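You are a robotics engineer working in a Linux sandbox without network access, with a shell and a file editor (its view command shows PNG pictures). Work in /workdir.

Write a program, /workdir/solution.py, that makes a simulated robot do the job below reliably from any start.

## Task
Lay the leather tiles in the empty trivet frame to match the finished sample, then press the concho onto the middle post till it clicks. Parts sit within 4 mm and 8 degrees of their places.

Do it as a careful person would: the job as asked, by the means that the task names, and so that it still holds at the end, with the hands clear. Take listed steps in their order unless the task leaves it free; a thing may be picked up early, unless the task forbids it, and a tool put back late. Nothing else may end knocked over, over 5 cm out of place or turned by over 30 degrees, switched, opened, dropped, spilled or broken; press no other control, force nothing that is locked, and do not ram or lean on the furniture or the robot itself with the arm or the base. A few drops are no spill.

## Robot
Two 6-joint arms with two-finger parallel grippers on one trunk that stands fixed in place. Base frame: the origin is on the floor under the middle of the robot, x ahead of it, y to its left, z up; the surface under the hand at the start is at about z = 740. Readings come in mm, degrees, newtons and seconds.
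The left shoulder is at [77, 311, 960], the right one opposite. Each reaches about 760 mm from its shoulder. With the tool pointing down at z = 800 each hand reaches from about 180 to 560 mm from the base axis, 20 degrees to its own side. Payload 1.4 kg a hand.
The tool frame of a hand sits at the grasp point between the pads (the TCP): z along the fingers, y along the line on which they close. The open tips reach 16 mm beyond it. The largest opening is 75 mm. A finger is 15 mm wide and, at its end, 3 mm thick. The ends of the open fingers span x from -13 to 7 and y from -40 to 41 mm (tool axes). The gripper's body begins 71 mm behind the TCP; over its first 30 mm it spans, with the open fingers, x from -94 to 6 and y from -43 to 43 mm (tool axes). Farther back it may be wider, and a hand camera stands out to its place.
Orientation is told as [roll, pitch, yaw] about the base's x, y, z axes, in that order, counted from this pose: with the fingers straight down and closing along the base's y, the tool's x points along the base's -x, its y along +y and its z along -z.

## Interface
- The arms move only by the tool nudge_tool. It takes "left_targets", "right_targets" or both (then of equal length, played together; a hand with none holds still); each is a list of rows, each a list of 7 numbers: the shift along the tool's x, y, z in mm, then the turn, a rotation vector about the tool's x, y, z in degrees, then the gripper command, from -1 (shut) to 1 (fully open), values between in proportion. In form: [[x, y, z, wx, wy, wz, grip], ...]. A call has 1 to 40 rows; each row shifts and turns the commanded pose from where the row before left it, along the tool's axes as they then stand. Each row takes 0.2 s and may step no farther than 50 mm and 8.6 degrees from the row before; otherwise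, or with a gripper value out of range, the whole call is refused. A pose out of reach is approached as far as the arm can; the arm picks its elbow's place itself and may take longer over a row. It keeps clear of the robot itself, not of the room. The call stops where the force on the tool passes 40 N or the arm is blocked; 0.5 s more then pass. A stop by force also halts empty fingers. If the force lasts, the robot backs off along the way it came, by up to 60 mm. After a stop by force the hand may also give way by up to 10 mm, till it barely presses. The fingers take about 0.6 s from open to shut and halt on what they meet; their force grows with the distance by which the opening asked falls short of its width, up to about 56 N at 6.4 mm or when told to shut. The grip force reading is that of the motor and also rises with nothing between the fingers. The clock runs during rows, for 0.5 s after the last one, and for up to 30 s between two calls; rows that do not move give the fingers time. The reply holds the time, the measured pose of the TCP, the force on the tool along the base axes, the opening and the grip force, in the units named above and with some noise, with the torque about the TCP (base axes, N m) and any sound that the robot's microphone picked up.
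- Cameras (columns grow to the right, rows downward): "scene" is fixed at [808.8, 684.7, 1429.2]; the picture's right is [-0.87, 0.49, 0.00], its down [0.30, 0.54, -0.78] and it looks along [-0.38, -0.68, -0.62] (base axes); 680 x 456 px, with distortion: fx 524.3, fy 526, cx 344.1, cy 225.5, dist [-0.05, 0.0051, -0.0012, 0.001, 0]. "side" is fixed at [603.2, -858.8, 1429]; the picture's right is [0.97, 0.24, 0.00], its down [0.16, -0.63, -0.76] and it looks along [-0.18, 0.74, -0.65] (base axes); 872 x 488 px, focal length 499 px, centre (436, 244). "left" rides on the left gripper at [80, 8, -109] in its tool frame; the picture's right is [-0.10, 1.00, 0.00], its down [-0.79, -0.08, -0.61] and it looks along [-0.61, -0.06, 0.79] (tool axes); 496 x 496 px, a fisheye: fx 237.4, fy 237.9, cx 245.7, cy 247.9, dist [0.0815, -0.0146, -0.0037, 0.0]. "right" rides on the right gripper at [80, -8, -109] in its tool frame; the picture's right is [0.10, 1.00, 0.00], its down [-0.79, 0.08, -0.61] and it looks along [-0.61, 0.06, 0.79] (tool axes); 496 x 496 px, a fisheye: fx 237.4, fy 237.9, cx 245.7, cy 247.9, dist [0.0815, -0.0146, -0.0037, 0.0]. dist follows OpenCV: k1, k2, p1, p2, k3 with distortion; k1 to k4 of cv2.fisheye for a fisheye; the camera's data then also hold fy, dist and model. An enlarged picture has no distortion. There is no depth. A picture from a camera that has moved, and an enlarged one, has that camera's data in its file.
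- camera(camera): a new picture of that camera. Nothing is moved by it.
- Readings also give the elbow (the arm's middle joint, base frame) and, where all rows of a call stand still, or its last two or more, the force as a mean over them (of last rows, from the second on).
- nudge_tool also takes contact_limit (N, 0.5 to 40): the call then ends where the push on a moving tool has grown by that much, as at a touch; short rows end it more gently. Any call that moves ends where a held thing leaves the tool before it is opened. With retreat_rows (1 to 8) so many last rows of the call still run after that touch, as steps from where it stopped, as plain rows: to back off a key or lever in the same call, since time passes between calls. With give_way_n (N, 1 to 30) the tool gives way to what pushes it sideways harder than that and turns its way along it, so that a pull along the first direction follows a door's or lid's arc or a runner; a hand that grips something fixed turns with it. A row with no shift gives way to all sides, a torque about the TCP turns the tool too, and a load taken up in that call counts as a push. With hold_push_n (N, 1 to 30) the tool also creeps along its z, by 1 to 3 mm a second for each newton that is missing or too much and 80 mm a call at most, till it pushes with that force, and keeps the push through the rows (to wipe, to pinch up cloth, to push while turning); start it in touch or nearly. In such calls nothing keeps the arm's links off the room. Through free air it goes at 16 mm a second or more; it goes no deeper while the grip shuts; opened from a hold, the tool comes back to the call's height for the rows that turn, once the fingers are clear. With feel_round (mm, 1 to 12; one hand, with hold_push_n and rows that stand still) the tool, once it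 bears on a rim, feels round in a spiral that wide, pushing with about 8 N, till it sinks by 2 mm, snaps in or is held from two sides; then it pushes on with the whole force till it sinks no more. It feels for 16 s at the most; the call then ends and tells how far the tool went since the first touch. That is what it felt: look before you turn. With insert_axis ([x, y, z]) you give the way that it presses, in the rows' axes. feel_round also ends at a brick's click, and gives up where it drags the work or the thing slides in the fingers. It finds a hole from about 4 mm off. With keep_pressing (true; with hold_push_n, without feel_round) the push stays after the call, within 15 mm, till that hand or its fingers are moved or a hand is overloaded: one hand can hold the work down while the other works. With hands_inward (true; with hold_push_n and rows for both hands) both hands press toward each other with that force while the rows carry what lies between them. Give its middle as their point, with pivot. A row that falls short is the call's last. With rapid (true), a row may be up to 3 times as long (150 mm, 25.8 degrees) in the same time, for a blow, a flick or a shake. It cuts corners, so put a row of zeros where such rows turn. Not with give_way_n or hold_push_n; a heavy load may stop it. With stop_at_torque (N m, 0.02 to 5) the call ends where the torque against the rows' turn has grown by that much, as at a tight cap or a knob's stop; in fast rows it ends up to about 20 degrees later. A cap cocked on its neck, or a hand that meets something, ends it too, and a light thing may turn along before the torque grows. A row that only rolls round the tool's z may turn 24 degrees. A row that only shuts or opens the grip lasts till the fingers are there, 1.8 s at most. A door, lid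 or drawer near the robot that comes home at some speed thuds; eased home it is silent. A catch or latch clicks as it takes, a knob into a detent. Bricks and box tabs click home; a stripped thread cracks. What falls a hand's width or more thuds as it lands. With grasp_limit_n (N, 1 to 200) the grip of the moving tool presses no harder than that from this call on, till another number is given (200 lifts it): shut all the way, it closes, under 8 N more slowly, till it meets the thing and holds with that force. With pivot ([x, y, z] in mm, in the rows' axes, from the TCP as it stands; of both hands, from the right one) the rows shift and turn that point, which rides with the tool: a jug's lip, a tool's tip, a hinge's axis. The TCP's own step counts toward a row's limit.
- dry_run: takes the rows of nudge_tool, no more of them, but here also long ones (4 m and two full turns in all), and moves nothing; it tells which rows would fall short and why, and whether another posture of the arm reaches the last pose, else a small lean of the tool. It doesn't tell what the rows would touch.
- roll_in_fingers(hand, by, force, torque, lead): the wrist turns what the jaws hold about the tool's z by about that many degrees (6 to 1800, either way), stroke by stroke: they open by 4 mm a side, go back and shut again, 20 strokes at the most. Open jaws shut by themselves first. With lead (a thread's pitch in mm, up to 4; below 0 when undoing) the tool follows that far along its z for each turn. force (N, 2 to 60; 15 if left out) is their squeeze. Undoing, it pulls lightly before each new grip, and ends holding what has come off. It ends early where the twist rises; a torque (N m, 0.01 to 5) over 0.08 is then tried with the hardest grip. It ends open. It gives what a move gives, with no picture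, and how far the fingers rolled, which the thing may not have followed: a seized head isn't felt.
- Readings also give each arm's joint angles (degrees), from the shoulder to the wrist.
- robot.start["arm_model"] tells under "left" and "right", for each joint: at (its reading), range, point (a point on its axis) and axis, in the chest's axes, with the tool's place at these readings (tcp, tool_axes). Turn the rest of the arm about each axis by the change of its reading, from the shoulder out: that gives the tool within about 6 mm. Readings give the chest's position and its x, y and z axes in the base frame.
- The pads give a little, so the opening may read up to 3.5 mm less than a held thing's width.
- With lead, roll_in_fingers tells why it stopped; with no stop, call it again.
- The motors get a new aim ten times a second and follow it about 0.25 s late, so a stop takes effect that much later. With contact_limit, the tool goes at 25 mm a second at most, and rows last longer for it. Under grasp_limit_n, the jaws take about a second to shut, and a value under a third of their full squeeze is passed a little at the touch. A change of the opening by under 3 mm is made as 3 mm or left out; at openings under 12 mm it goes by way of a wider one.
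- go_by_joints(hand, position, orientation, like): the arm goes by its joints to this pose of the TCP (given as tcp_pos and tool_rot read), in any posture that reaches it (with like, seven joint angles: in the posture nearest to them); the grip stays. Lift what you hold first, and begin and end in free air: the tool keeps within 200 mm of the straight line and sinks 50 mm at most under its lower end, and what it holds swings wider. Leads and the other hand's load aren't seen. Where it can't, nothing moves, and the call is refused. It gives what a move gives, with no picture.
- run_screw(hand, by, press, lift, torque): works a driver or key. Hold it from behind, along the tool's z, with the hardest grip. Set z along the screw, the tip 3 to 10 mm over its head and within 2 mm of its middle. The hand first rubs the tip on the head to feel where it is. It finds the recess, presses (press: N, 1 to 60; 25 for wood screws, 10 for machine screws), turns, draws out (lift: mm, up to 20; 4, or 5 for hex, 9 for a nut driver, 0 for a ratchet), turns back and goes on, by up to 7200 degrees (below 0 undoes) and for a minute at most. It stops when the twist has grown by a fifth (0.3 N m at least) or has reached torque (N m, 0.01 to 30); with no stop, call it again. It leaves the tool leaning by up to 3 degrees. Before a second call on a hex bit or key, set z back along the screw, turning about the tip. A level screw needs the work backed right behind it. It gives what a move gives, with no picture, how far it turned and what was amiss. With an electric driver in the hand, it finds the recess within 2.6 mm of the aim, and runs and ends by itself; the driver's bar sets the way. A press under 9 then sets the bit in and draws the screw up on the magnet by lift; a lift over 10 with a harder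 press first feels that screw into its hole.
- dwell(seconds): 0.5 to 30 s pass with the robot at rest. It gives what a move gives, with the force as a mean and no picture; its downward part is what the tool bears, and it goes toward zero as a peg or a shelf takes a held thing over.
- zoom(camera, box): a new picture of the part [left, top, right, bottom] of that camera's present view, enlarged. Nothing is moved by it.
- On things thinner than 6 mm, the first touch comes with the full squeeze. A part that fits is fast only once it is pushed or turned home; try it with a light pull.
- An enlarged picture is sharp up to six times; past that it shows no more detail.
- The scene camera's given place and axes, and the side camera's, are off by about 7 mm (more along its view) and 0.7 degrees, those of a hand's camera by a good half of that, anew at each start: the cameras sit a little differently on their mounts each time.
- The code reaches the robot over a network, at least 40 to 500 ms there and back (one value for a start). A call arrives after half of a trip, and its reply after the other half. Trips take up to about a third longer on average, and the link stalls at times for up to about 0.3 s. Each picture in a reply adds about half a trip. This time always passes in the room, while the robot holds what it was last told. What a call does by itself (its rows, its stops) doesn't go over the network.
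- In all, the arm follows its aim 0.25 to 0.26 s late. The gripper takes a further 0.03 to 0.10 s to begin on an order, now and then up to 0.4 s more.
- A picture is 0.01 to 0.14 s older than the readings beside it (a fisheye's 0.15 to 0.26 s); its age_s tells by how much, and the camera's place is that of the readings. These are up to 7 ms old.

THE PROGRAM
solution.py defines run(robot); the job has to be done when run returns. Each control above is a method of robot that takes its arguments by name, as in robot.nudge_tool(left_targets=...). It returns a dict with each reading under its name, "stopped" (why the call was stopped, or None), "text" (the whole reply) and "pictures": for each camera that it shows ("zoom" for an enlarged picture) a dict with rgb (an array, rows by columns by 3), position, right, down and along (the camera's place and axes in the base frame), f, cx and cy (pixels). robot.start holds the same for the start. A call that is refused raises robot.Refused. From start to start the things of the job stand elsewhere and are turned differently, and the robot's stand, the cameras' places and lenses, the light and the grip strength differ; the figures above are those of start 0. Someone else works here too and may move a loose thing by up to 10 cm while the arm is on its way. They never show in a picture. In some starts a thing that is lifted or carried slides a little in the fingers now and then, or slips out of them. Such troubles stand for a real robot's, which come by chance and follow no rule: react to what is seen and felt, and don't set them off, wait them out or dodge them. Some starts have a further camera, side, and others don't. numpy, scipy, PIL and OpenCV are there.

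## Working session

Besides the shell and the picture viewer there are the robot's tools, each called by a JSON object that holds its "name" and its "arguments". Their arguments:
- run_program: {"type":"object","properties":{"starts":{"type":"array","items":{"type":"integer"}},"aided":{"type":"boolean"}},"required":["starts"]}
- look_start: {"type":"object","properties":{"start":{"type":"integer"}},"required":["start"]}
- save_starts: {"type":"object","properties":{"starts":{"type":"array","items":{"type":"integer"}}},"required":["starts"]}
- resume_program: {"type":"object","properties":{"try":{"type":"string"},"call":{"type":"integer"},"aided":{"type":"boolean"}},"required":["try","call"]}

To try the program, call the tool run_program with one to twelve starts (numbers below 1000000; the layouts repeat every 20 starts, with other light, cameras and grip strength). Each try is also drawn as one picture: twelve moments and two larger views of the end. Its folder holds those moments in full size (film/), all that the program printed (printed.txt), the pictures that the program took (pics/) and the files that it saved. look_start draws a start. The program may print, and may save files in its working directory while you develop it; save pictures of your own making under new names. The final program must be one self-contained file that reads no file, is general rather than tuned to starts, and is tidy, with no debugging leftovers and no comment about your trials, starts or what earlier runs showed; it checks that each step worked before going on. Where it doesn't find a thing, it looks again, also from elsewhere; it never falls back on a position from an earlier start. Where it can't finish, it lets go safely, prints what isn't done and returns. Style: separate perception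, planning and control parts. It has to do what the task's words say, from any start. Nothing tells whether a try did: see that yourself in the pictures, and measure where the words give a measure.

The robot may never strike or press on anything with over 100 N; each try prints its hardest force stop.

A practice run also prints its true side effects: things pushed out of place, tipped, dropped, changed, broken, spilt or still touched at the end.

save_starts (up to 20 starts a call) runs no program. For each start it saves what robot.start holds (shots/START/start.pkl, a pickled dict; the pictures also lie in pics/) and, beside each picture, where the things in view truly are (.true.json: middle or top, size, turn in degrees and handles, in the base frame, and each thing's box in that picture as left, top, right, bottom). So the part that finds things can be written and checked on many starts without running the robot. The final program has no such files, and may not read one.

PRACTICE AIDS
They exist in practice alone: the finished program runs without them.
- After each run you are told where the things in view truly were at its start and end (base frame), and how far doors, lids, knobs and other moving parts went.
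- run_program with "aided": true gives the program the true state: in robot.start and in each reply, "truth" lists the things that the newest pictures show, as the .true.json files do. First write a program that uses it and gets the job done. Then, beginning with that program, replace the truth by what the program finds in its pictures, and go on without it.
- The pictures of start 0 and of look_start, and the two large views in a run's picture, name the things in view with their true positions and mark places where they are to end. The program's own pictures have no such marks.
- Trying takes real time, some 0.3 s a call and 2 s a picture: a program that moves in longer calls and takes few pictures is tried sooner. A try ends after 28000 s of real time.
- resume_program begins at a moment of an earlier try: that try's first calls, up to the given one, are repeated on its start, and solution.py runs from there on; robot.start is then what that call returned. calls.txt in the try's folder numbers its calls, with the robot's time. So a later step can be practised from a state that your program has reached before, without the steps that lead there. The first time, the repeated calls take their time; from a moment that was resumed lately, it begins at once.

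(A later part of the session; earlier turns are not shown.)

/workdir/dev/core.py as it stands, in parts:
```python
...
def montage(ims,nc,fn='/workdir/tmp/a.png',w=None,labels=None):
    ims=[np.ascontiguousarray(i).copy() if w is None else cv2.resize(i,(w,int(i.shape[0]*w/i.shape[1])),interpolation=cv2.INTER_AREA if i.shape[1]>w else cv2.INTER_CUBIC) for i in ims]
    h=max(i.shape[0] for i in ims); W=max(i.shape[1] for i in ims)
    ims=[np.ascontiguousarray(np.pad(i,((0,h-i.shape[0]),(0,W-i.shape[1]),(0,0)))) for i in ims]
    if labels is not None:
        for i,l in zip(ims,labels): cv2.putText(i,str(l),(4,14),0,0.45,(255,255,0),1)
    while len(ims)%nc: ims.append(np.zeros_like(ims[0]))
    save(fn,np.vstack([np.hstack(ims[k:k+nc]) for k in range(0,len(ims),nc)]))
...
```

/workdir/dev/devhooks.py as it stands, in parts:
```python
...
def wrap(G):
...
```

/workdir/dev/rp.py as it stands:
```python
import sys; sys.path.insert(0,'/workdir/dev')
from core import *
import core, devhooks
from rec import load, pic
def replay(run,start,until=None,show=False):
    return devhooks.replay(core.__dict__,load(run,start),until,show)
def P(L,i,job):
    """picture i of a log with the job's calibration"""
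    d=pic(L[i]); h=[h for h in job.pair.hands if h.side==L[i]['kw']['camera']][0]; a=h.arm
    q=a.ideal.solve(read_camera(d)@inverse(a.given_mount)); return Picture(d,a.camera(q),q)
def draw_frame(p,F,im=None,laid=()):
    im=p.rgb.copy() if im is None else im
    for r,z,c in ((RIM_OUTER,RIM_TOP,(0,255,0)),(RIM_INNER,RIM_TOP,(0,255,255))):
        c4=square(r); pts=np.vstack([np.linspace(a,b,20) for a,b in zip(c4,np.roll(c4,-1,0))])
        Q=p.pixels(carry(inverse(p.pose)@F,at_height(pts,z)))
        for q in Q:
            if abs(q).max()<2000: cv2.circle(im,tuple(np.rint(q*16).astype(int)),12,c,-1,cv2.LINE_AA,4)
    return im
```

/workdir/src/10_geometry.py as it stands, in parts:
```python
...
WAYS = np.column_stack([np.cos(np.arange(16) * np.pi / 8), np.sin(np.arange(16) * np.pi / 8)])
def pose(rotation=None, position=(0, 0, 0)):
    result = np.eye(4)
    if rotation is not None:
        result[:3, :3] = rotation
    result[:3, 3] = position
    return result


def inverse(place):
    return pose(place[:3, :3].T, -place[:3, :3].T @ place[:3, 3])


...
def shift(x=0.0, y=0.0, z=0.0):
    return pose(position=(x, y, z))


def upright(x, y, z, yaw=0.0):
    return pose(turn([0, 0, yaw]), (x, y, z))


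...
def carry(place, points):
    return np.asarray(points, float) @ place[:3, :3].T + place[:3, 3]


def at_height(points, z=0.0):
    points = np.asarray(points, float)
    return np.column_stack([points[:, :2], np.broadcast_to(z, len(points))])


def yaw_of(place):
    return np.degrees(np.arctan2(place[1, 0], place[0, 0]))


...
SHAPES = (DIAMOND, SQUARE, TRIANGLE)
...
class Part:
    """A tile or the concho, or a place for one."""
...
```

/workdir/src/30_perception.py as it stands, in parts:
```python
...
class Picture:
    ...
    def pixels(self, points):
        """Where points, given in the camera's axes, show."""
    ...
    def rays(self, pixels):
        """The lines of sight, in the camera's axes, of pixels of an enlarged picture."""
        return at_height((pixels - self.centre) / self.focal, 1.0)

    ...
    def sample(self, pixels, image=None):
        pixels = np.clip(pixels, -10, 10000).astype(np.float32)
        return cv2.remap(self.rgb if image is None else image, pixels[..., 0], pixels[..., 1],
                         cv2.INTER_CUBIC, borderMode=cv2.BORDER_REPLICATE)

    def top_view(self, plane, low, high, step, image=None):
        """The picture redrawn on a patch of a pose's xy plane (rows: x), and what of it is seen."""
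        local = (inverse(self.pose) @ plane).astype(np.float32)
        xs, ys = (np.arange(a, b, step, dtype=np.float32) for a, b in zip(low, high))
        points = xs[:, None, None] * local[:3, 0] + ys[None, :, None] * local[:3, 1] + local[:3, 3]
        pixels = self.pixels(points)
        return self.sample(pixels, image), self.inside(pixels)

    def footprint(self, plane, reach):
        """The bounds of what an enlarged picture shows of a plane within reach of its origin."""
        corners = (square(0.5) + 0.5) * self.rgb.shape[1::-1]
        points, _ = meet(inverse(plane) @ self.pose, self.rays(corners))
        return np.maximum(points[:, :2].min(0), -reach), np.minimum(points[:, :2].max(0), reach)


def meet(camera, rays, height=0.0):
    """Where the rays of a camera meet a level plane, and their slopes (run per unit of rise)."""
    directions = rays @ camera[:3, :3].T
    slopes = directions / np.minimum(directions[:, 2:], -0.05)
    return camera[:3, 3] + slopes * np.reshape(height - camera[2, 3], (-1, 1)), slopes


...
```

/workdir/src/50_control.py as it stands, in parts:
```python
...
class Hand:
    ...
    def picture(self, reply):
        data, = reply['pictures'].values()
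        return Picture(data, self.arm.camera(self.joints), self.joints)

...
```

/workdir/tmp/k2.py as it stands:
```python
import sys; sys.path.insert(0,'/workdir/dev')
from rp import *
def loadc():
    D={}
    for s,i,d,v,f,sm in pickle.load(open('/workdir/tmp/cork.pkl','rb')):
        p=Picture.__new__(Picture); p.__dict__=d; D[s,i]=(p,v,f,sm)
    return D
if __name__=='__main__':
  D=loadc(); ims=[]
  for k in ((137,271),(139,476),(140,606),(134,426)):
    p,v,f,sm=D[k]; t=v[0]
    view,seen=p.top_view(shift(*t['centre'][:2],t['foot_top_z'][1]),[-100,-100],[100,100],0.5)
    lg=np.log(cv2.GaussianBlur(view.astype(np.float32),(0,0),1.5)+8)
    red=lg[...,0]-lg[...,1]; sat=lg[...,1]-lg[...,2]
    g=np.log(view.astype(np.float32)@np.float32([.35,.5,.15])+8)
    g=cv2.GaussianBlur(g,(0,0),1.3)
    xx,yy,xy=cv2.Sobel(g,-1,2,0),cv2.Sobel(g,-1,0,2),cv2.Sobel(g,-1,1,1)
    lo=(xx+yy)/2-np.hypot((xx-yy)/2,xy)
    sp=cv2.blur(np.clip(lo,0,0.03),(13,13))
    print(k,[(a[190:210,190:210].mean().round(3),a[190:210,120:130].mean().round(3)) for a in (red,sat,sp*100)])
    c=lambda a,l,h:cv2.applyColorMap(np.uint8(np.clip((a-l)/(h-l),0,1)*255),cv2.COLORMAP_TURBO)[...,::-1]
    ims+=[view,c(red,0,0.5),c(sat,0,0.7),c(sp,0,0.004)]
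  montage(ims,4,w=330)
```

View /workdir/tmp/a.png

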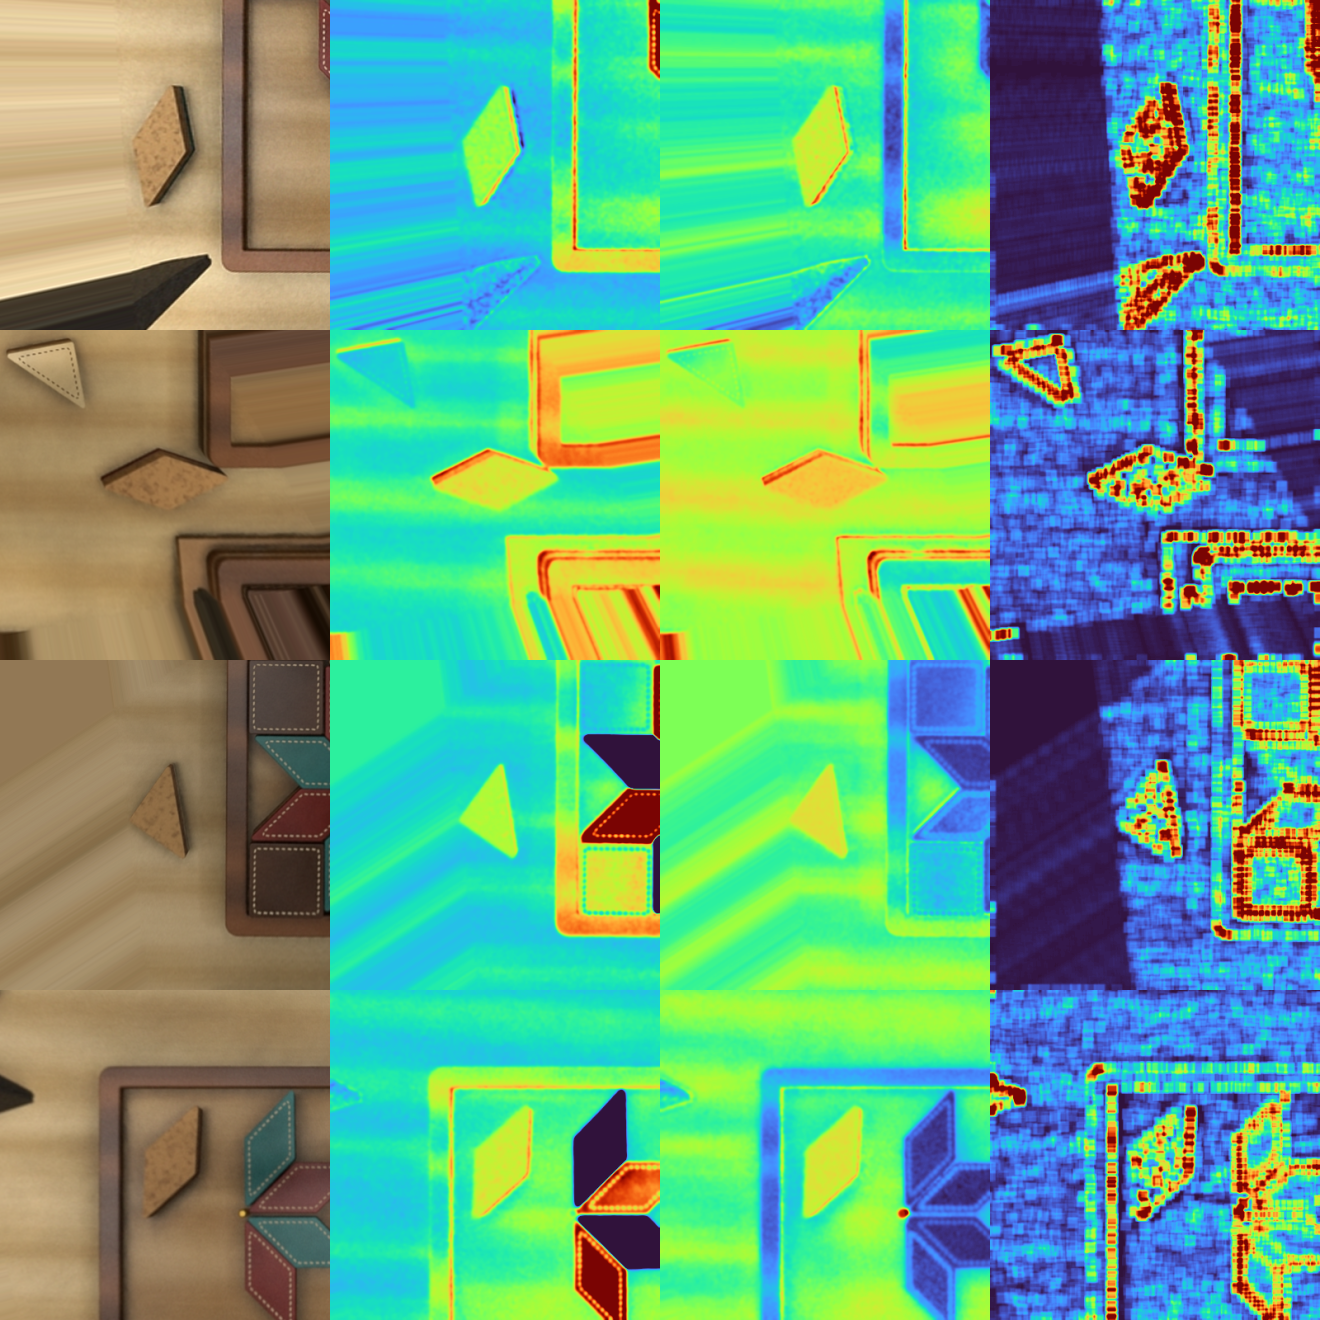

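```bash
cd /workdir && cat > tmp/k3.py <<'E'
import sys; sys.path.insert(0,'/workdir/tmp')
from k2 import *
def spot_cork(picture, plane, reach, dbg=None):
    step = 0.6
    low, high = picture.footprint(plane, reach)
    if (high - low).min() < 40:
        return 0.0, plane
    view, seen = picture.top_view(plane, low, high, step)
    view = np.log(view.astype(np.float32) + 8)
    fine, coarse = (cv2.GaussianBlur(view, (0, 0), blur / step) for blur in (0.8, 1.8))
    red, green, blue = cv2.split(coarse)
    tan = seen & (abs(red - green - 0.27) < 0.12) & (green - blue > 0.28) & (green > 3.8)
    blotches = np.clip(4000 * abs(fine - coarse)[..., 1], 0, 255).astype(np.uint8)
    score = cv2.medianBlur(blotches, 25) / 4000 * cv2.erode(tan.astype(np.uint8), np.ones((21, 21)), borderValue=0)
    if dbg is not None: dbg.append(score)
    spot = low + step * np.array(np.unravel_index(score.argmax(), score.shape))
    return score.max(), plane @ shift(*spot)
def fit_cork(picture, shape, guess, doubt, yaws):
    image = cv2.GaussianBlur(np.log(picture.rgb.astype(np.float32) + 8), (0, 0), 1.0)
    image = image - 0.8 * image.mean(2, keepdims=True)
    points = np.linspace(np.roll(shape.outline, 1, 0), shape.outline, 14)[2:-2].reshape(-1,2)
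    normals = np.tile(shape.normals, (10, 1))
    steps = np.arange(-doubt, doubt + 0.1, 1.0)
    offsets = at_height(list(itertools.product(steps, steps)))
    best=(0,)
    for yaw in yaws:
        place = guess @ upright(0, 0, 0, yaw)
        inner, outer = (picture.sample(picture.pixels(carry(inverse(picture.pose) @ place, at_height(points + side * normals) + offsets[:, None])), image) for side in (-1.2, 1.2))
        score = np.minimum(np.linalg.norm(outer - inner, axis=-1) / 0.05, 1).mean(1)
        if score.max()>best[0]: best=(score.max(), place @ shift(*offsets[score.argmax()]))
    return Part(shape,best[1],'cork',best[0])
if __name__=='__main__':
  D=loadc(); pos=[];neg=[]
  for k,(p,v,f,sm) in D.items():
    if p.pose[2,3]<930: continue
    c=meet(p.pose,p.rays(np.array([p.rgb.shape[1::-1]])/2),760)[0][0]
    sc,pl=spot_cork(p,shift(*c),160)
    hit=[t for t in v if np.hypot(*(pl[:2,3]-t['centre'][:2]))<30]
    if hit:
        t=hit[0]; pl[2,3]=t['foot_top_z'][1]
        F=[fit_cork(p,sh,pl,16,range(0,sh.symmetry,5)) for sh in SHAPES]; b=max(F,key=lambda f:f.quality)
        print(k,'%.4f'%sc,[round(float(f.quality),2) for f in F],(b.pose[:2,3]-t['centre'][:2]).round(1),round(wrap(yaw_of(b.pose)-t['yaw'],180)))
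    else:
        if v: print(k,'MISS %.4f'%sc,pl[:2,3])
        neg.append((sc,k,pl))
  print(len(neg))
  for sc,k,pl in sorted(neg,key=lambda n:-n[0])[:12]:
    print('neg',k,'%.4f'%sc,pl[:2,3],[round(float(fit_cork(D[k][0],sh,pl,16,range(0,sh.symmetry,5)).quality),2) for sh in SHAPES])
E
time python tmp/k3.py
```

```text
(137, 271) 0.0425 [1.0, 0.77, 0.86] [-12.5  -3.5] -4
(137, 275) MISS 0.0638 [500.27  -3.96]
(137, 280) MISS 0.0590 [506.28  68.2 ]
(137, 283) MISS 0.0638 [ 559.78 -200.23]
(137, 285) MISS 0.0330 [284.51 -51.67]
(137, 394) 0.0638 [1.0, 0.71, 0.83] [-10.5  -6.6] -4
(137, 402) MISS 0.0638 [ 560.74 -190.11]
(137, 404) MISS 0.0348 [437.77  -6.41]
(137, 409) 0.0575 [1.0, 0.76, 0.82] [-8.8 -3.5] 1
(137, 439) MISS 0.0638 [ 560.83 -189.33]
(137, 441) MISS 0.0638 [438.33 -28.17]
(137, 460) MISS 0.0328 [350.63 -83.65]
(137, 462) MISS 0.0638 [ 559.61 -219.67]
(137, 477) 0.0560 [1.0, 0.76, 0.84] [-12.6  -2.9] -4
(137, 507) MISS 0.0517 [437.84 -33.06]
(137, 530) MISS 0.0573 [423.77 -52.75]
(137, 540) MISS 0.0638 [307.76 117.57]
(137, 545) 0.0465 [1.0, 0.77, 0.86] [-12.7  -2.9] -4
(137, 598) 0.0638 [1.0, 0.71, 0.8] [-12.4  -4.5] -4
(137, 606) MISS 0.0638 [ 560.42 -189.21]
(137, 608) MISS 0.0387 [437.16 -29.34]
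(137, 613) 0.0628 [1.0, 0.76, 0.84] [-9.  -3.6] 1
(139, 239) 0.0638 [0.84, 0.64, 0.81] [-10.5   3.9] -9
(139, 416) 0.0638 [0.96, 0.72, 0.9] [-6.3  2.3] 1
(139, 418) 0.0638 [0.66, 0.52, 0.81] [ -5.5 -12.5] -69
(139, 422) MISS 0.0638 [407.6   21.03]
(139, 428) MISS 0.0638 [ 492.78 -125.37]
(139, 457) 0.0638 [0.9, 0.7, 0.9] [-28.2  23. ] 46
(139, 459) MISS 0.0638 [545.78  24.86]
(139, 476) MISS 0.0638 [ 439.42 -148.38]
(139, 482) 0.0638 [0.85, 0.63, 0.81] [-11.1   5.1] -4
(139, 484) 0.0638 [1.0, 0.62, 0.83] [-6.1  2.5] 1
(139, 523) MISS 0.0638 [ 492.07 -123.79]
(139, 548) 0.0638 [0.86, 0.69, 0.83] [-11.4   1.4] -4
(139, 550) 0.0638 [0.98, 0.68, 0.87] [-7.   3.2] 1
(139, 618) 0.0638 [0.98, 0.71, 0.9] [-6.9  2.1] 1
(139, 620) MISS 0.0638 [ 662.11 -116.8 ]
(139, 624) MISS 0.0638 [409.57  21.69]
(140, 606) MISS 0.0390 [549.03 -87.13]
(140, 608) MISS 0.0563 [507.38 -90.29]
(140, 615) MISS 0.0275 [513.14 -41.05]
(140, 619) MISS 0.0638 [ 550.36 -133.81]
(140, 629) MISS 0.0408 [ 554.53 -112.19]
(140, 684) MISS 0.0410 [ 414.79 -241.02]
(140, 686) MISS 0.0638 [ 614.79 -386.25]
(140, 698) MISS 0.0638 [ 550.4  -161.09]
(140, 729) MISS 0.0638 [ 548.77 -154.79]
(140, 746) MISS 0.0580 [ 555.71 -137.11]
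(140, 752) MISS 0.0517 [ 554.56 -136.91]
(140, 766) MISS 0.0620 [ 550.6  -126.81]
(140, 814) MISS 0.0522 [ 467.46 -196.87]
(140, 818) MISS 0.0365 [ 191.06 -222.83]
(140, 820) MISS 0.0503 [ 505.07 -124.23]
(140, 834) 0.0365 [0.72, 0.71, 1.0] [-6.6 -4.5] -5
(140, 888) MISS 0.0435 [ 414.7  -241.25]
(140, 890) MISS 0.0638 [ 614.45 -388.  ]
(134, 231) MISS 0.0605 [454.29  25.57]
(134, 233) 0.0488 [1.0, 0.77, 0.78] [4.8 2.2] 0
(134, 292) 0.0385 [1.0, 0.83, 0.82] [7.2 1.6] 0
(134, 294) MISS 0.0517 [452.07  26.26]
(134, 296) 0.0335 [0.81, 0.67, 0.87] [  1.8 -31.4] -85
(134, 302) 0.0257 [0.76, 0.68, 0.79] [-5.2  8.2] 70
(134, 360) 0.0367 [1.0, 0.82, 0.8] [7.2 2.4] 0
(134, 362) MISS 0.0548 [452.05  26.54]
(134, 364) 0.0457 [0.8, 0.79, 0.77] [-2.6 12.1] 0
(134, 370) 0.0302 [0.73, 0.66, 0.78] [-6.8  8.9] 70
(134, 426) 0.0385 [1.0, 0.83, 0.8] [6.8 1.4] 0
(134, 428) MISS 0.0512 [452.6   26.72]
(134, 430) 0.0440 [0.96, 0.79, 0.77] [1.9 5. ] 0
(134, 436) 0.0283 [0.73, 0.64, 0.79] [-5.4  8. ] 75
(134, 479) 0.0343 [0.83, 0.97, 1.0] [-0.5  7.7] -65
(134, 481) MISS 0.0545 [452.19  25.48]
(134, 483) MISS 0.0408 [165.05 141.81]
(134, 489) 0.0418 [0.98, 0.87, 1.0] [-2.2  5.1] 65
428
neg (137, 275) 0.0638 [500.27  -3.96] [0.91, 0.76, 0.89]
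neg (137, 283) 0.0638 [ 559.78 -200.23] [0.87, 0.75, 0.87]
neg (137, 344) 0.0638 [264.92 521.29] [0.92, 0.88, 0.96]
neg (137, 360) 0.0638 [435.54 110.2 ] [0.81, 0.96, 0.84]
neg (137, 364) 0.0638 [645.86 113.49] [0.94, 0.91, 0.93]
neg (137, 400) 0.0638 [619.84 -19.06] [0.95, 0.92, 0.95]
neg (137, 402) 0.0638 [ 560.74 -190.11] [0.87, 0.75, 0.86]
neg (137, 425) 0.0638 [337.88 136.83] [0.88, 0.77, 0.88]
neg (137, 439) 0.0638 [ 560.83 -189.33] [0.89, 0.84, 0.89]
neg (137, 441) 0.0638 [438.33 -28.17] [0.73, 0.82, 0.93]
neg (137, 462) 0.0638 [ 559.61 -219.67] [0.85, 0.7, 0.88]
neg (137, 472) 0.0638 [354.82 116.93] [0.91, 0.86, 1.0]
real	0m43.971s
user	0m43.678s
sys	0m0.902s
```

```bash
cd /workdir && cat > tmp/k4.py <<'E'
import sys; sys.path.insert(0,'/workdir/tmp')
from k2 import *
D=loadc(); ims=[]
for k in ((137,271),(139,476),(140,606),(134,426)):
    p,v,f,sm=D[k]; t=v[0]; step=0.6
    view,seen=p.top_view(shift(*t['centre'][:2],t['foot_top_z'][1]),[-70,-70],[130,130],step)
    lg=np.log(view.astype(np.float32)+8)
    c=lambda a,l,h:cv2.applyColorMap(np.uint8(np.clip((a-l)/(h-l),0,1)*255),cv2.COLORMAP_TURBO)[...,::-1]
    g=cv2.GaussianBlur(lg[...,1],(0,0),0.7/step)
    u=np.uint8(np.clip(g*100-310,0,255))
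    b=np.abs(g*100-310-cv2.medianBlur(u,11))
    disc=cv2.getStructuringElement(cv2.MORPH_ELLIPSE,(9,9))
    # blotches: dark spots that an opening by short lines in every direction leaves
    lines=[np.eye(11,dtype=np.uint8),np.eye(11,dtype=np.uint8)[::-1].copy(),np.ones((1,15),np.uint8),np.ones((15,1),np.uint8)]
    sp=np.min([cv2.morphologyEx(g,cv2.MORPH_BLACKHAT,l) for l in lines],0)
    ims+=[view,c(sp,0,0.15),c(cv2.blur(np.minimum(sp,0.08),(25,25)),0,0.04),c(cv2.dilate(g,np.ones((21,21)))-cv2.erode(g,np.ones((21,21))),0,1)]
montage(ims,4,w=330)
E
python tmp/k4.py
```

```text
(no output)
```

View /workdir/tmp/a.png

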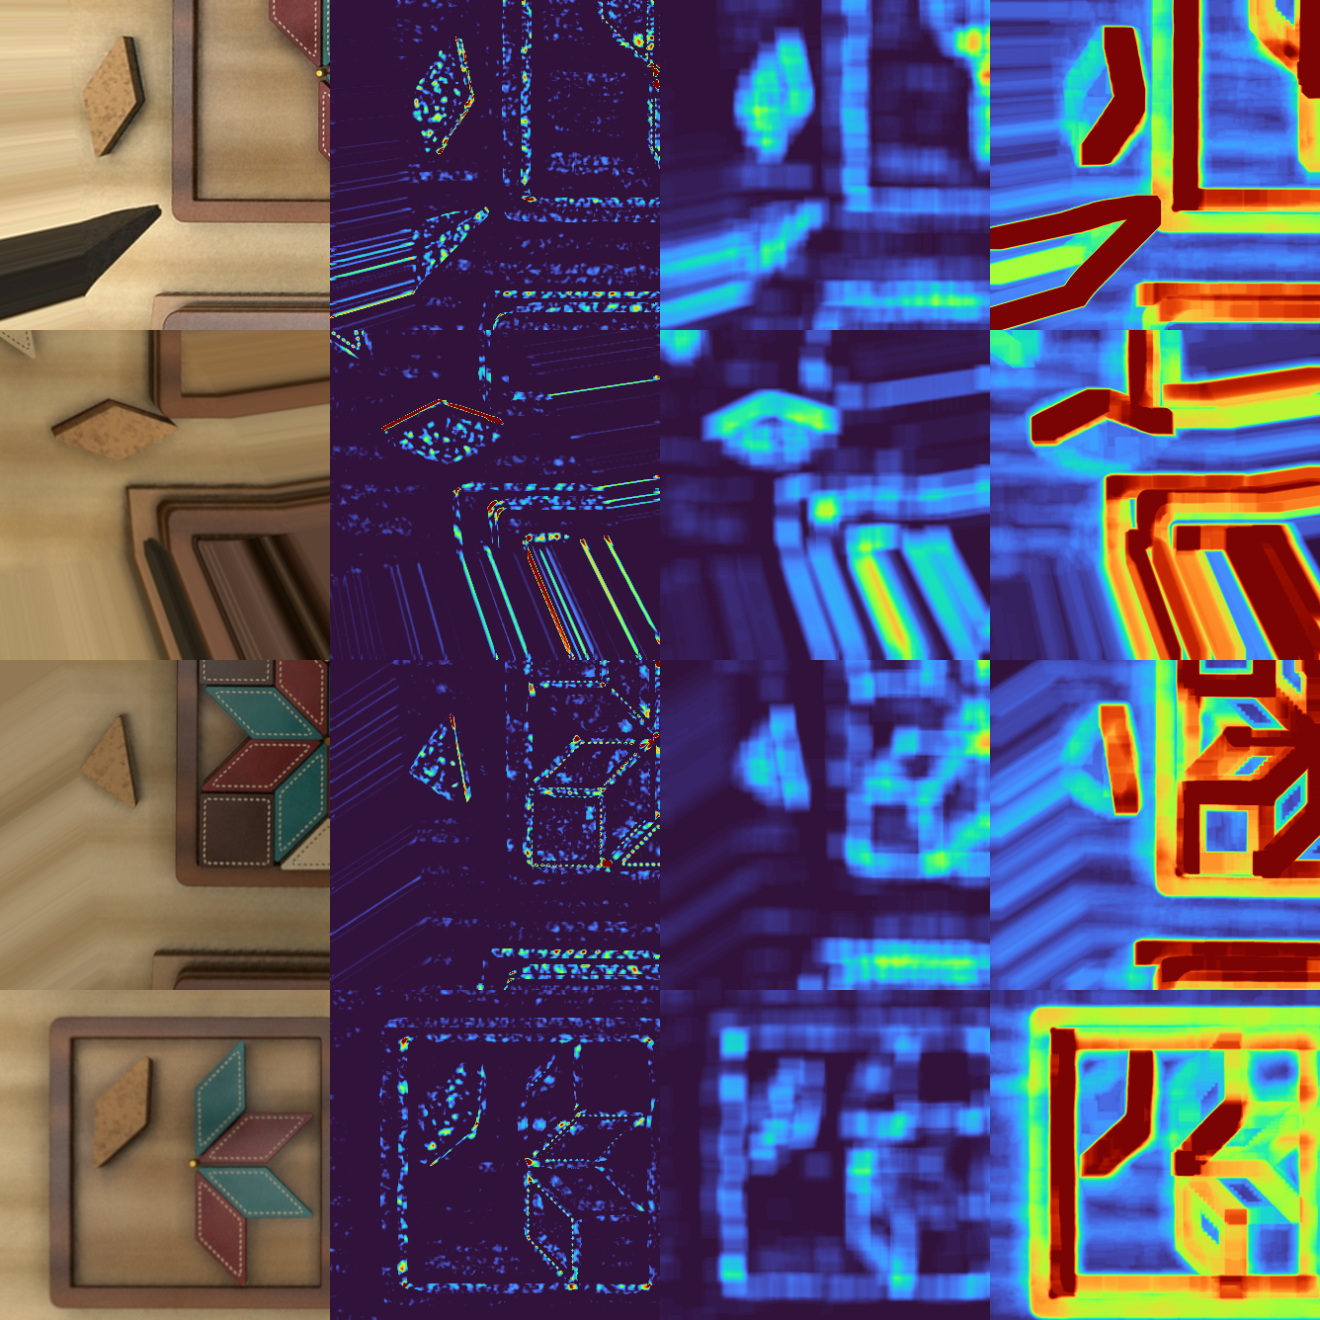

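```bash
cd /workdir && cat > tmp/k3.py <<'E'
import sys; sys.path.insert(0,'/workdir/tmp')
from k2 import *
def spot_cork(picture, plane, reach):
    """Looks for a tan patch that is blotchy, but has no edges or stitches. Returns a score and its pose."""
    step, window = 0.7, np.ones((15, 15))
    low, high = picture.footprint(plane, reach)
    if (high - low).min() < 40:
        return 0.0, plane
    view, seen = picture.top_view(plane, low, high, step)
    red, green, blue = cv2.split(cv2.GaussianBlur(np.log(view.astype(np.float32) + 8), (0, 0), 1.0))
    tan = seen & (abs(red - green - 0.27) < 0.13) & (green - blue > 0.25) & (green > 3.8)
    plain = cv2.morphologyEx(green, cv2.MORPH_GRADIENT, window) < 0.32
    score = np.sqrt(abs(cv2.cornerMinEigenVal(green, 13))) * plain * cv2.erode(tan.astype(np.uint8), window, borderValue=0)
    score = cv2.blur(score, (5,5))
    spot = low + step * np.array(np.unravel_index(score.argmax(), score.shape))
    return score.max(), plane @ shift(*spot)
def fit_cork(picture, shape, guess, doubt, yaws):
    image = cv2.GaussianBlur(np.log(picture.rgb.astype(np.float32) + 8), (0, 0), 1.3)
    image = image - 0.85 * image.mean(2, keepdims=True)
    points = np.linspace(np.roll(shape.outline, 1, 0), shape.outline, 14)[2:-2].reshape(-1,2)
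    normals = np.tile(shape.normals, (10, 1))
    steps = np.arange(-doubt, doubt + 0.1, 1.0)
    offsets = at_height(list(itertools.product(steps, steps)))
    best=(0,guess)
    for yaw in yaws:
        place = guess @ upright(0, 0, 0, yaw)
        inner, outer = (picture.sample(picture.pixels(carry(inverse(picture.pose) @ place, at_height(points + side * normals) + offsets[:, None])), image) for side in (-1.3, 1.3))
        cork = picture.sample(picture.pixels(carry(inverse(picture.pose) @ guess, at_height(4*WAYS))[None]), image).mean(1)
        inner, outer = (np.linalg.norm(side - cork, axis=-1) for side in (inner, outer))
        score = np.clip((outer - 1.0*inner) / 0.03, -0.5, 1).mean(1)
        if score.max()>best[0]: best=(score.max(), place @ shift(*offsets[score.argmax()]))
    return Part(shape,best[1],'cork',best[0])
if __name__=='__main__':
  D=loadc(); pos=[];neg=[]
  for k,(p,v,f,sm) in D.items():
    if p.pose[2,3]<930: continue
    c=meet(p.pose,p.rays(np.array([p.rgb.shape[1::-1]])/2),760)[0][0]
    sc,pl=spot_cork(p,shift(*c),160)
    hit=[t for t in v if np.hypot(*(pl[:2,3]-t['centre'][:2]))<35]
    if hit:
        t=hit[0]; pl[2,3]=t['foot_top_z'][1]
        F=[fit_cork(p,sh,pl,20,range(0,sh.symmetry,5)) for sh in SHAPES]; b=max(F,key=lambda f:f.quality)
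        print(k,'%.4f'%sc,[round(float(f.quality),2) for f in F],(b.pose[:2,3]-t['centre'][:2]).round(1),round(wrap(yaw_of(b.pose)-t['yaw'],180)))
    else:
        if v: print(k,'MISS %.4f'%sc,pl[:2,3])
        neg.append((sc,k,pl))
  print(len(neg))
  for sc,k,pl in sorted(neg,key=lambda n:-n[0])[:12]:
    print('neg',k,'%.4f'%sc,pl[:2,3],[round(float(fit_cork(D[k][0],sh,pl,20,range(0,sh.symmetry,5)).quality),2) for sh in SHAPES])
E
time python tmp/k3.py | awk '{printf "%s%s", $0, (NR%2?"   |   ":"\n")}'
```

```text
(137, 271) MISS 0.0168 [326.04  -0.38]   |   (137, 275) 0.0268 [1.0, 0.51, 0.69] [-11.1  -5.3] 1
(137, 280) 0.0316 [0.7, 0.52, 0.7] [-0.9 -5.6] 61   |   (137, 283) 0.0293 [1.0, 0.52, 0.7] [-9.  -4.6] 1
(137, 285) 0.0334 [0.96, 0.52, 0.74] [-12.2  -3.7] 1   |   (137, 394) 0.0183 [0.49, 0.41, 0.7] [-18.8 -38. ] -34
(137, 402) 0.0290 [0.76, 0.54, 0.71] [-9.7 -4.1] 1   |   (137, 404) 0.0300 [1.0, 0.53, 0.72] [-10.3  -5. ] 1
(137, 409) 0.0240 [1.0, 0.5, 0.76] [-10.6  -4. ] -4   |   (137, 439) 0.0325 [1.0, 0.55, 0.73] [-11.1  -5.2] -4
(137, 441) 0.0329 [1.0, 0.56, 0.73] [-8.2 -5.3] 1   |   (137, 460) 0.0322 [0.71, 0.54, 0.67] [-11.4  -4.9] -4
(137, 462) 0.0286 [1.0, 0.52, 0.7] [-9.9 -4.6] 1   |   (137, 477) 0.0275 [1.0, 0.55, 0.77] [-10.5  -3.8] -4
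(137, 507) 0.0342 [1.0, 0.55, 0.72] [-9.9 -5.5] -4   |   (137, 530) 0.0285 [1.0, 0.55, 0.7] [-9.5 -5.3] 1
(137, 540) 0.0300 [1.0, 0.52, 0.68] [-12.5  -2.5] 1   |   (137, 545) 0.0283 [1.0, 0.54, 0.8] [-11.1  -3.8] -4
(137, 598) MISS 0.0166 [ 386.22 -124.75]   |   (137, 606) 0.0298 [0.75, 0.51, 0.68] [-8.7 -3.8] 1
(137, 608) 0.0305 [1.0, 0.52, 0.67] [-10.   -4.7] 1   |   (137, 613) 0.0212 [1.0, 0.54, 0.78] [-10.6  -3.6] -4
(139, 239) 0.0324 [1.0, 0.5, 0.71] [-6.  -1.7] 1   |   (139, 416) 0.0324 [1.0, 0.44, 0.68] [-5.5 -1.7] 1
(139, 418) 0.0340 [0.63, 0.46, 0.71] [-5.3 -8.6] -69   |   (139, 422) 0.0327 [0.98, 0.51, 0.7] [-5.6 -2.6] 1
(139, 428) 0.0314 [0.85, 0.46, 0.7] [-5.7  1.7] 1   |   (139, 457) MISS 0.0436 [666.82   6.  ]
(139, 459) 0.0273 [0.96, 0.57, 0.73] [-7.2 -0.6] 1   |   (139, 476) 0.0333 [0.99, 0.56, 0.68] [-7.1 -2.3] 1
(139, 482) 0.0328 [0.95, 0.56, 0.7] [-5.7 -4.1] 1   |   (139, 484) MISS 0.0400 [588.83 -58.61]
(139, 523) MISS 0.0314 [668.77   0.51]   |   (139, 548) 0.0319 [1.0, 0.52, 0.69] [-6.8 -5. ] 1
(139, 550) 0.0354 [0.97, 0.52, 0.67] [-6.  -3.1] 1   |   (139, 618) 0.0330 [0.91, 0.49, 0.68] [-6.3 -5. ] 1
(139, 620) 0.0342 [0.6, 0.49, 0.7] [-4.3 -9.1] -69   |   (139, 624) MISS 0.0318 [592.97 -46.51]
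(140, 606) 0.0269 [0.59, 0.61, 1.0] [-6.8 -3.9] 0   |   (140, 608) 0.0316 [0.57, 0.6, 1.0] [-5.9 -3. ] 0
(140, 615) MISS 0.0138 [ 549.54 -204.35]   |   (140, 619) 0.0280 [0.58, 0.59, 1.0] [-6.3 -3.8] -5
(140, 629) 0.0368 [0.54, 0.58, 0.92] [-6. -4.] 0   |   (140, 684) 0.0310 [0.61, 0.65, 1.0] [-7.7 -5.2] 0
(140, 686) 0.0468 [0.58, 0.59, 1.0] [-6.2 -6. ] 0   |   (140, 698) 0.0267 [0.57, 0.59, 1.0] [-7.4 -3.9] -5
(140, 729) MISS 0.0275 [486.87 -28.49]   |   (140, 746) 0.0383 [0.58, 0.63, 1.0] [-5.  -3.1] 0
(140, 752) 0.0265 [0.55, 0.57, 0.93] [-7.6 -4.8] -5   |   (140, 766) 0.0259 [0.59, 0.59, 1.0] [-6.5 -4.2] -5
(140, 814) 0.0333 [0.53, 0.71, 1.0] [-7.4 -6.1] -5   |   (140, 818) MISS 0.0176 [ 176.06 -223.23]
(140, 820) 0.0291 [0.58, 0.59, 1.0] [-7.8 -5.8] -5   |   (140, 834) 0.0267 [0.58, 0.59, 1.0] [-6.5 -3.6] 0
(140, 888) 0.0329 [0.58, 0.65, 1.0] [-6.9 -5.9] 0   |   (140, 890) 0.0409 [0.59, 0.6, 1.0] [-5.6 -5.5] 0
(134, 231) 0.0345 [0.6, 0.58, 0.67] [13.7 -2.9] 70   |   (134, 233) 0.0351 [0.51, 0.5, 0.65] [12.9 -1.3] 70
(134, 292) 0.0275 [1.0, 0.53, 0.67] [6.7 1.6] 0   |   (134, 294) 0.0306 [0.68, 0.53, 0.67] [7. 0.] 0
(134, 296) 0.0267 [0.68, 0.69, 0.64] [-16.7  -0.4] -70   |   (134, 302) 0.0346 [0.54, 0.47, 0.65] [11.6 -1.6] -70
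(134, 360) 0.0284 [1.0, 0.55, 0.68] [5.5 1.5] 0   |   (134, 362) 0.0314 [0.6, 0.55, 0.63] [11.9 -0.9] -70
(134, 364) 0.0266 [0.93, 0.61, 0.64] [3.1 4.3] 0   |   (134, 370) 0.0343 [0.54, 0.48, 0.64] [10.1 -0.6] -65
(134, 426) 0.0282 [1.0, 0.56, 0.66] [6.3 2.6] 0   |   (134, 428) 0.0316 [0.59, 0.53, 0.62] [13.3 -1.2] -70
(134, 430) 0.0263 [0.94, 0.59, 0.66] [2.6 3.8] 0   |   (134, 436) 0.0346 [0.52, 0.47, 0.65] [11.5  0.1] -70
(134, 479) 0.0226 [0.55, 0.75, 0.97] [-5.3  7.6] 65   |   (134, 481) 0.0270 [0.6, 0.72, 0.96] [-3.9  7.7] 65
(134, 483) 0.0230 [0.63, 0.83, 0.95] [-0.7  6.8] 70   |   (134, 489) 0.0262 [0.65, 0.88, 0.95] [-3.2  6.9] 70
392   |   neg (139, 486) 0.0535 [804.07  -4.71] [0.67, 0.7, 0.73]
neg (139, 488) 0.0520 [597.38 -51.61] [0.71, 0.64, 0.75]   |   neg (137, 356) 0.0505 [132.04 500.95] [0.48, 0.58, 0.55]
neg (139, 420) 0.0495 [590.28 -60.23] [0.72, 0.67, 0.83]   |   neg (139, 552) 0.0474 [ 700.55 -105.7 ] [0.69, 0.7, 0.78]
neg (137, 561) 0.0473 [131.94 500.78] [0.49, 0.56, 0.61]   |   neg (139, 622) 0.0472 [591.37 -59.79] [0.72, 0.66, 0.83]
neg (139, 439) 0.0469 [624.5  253.85] [0.44, 0.52, 0.86]   |   neg (139, 554) 0.0456 [666.45  42.67] [0.65, 0.61, 0.78]
neg (139, 457) 0.0436 [666.82   6.  ] [0.67, 0.61, 0.76]   |   neg (139, 445) 0.0431 [342.23 152.3 ] [0.51, 0.37, 0.78]
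neg (139, 521) 0.0422 [690.76  -6.26] [0.66, 0.63, 0.73]   |   
real	1m56.018s
user	1m51.527s
sys	0m3.026s
```

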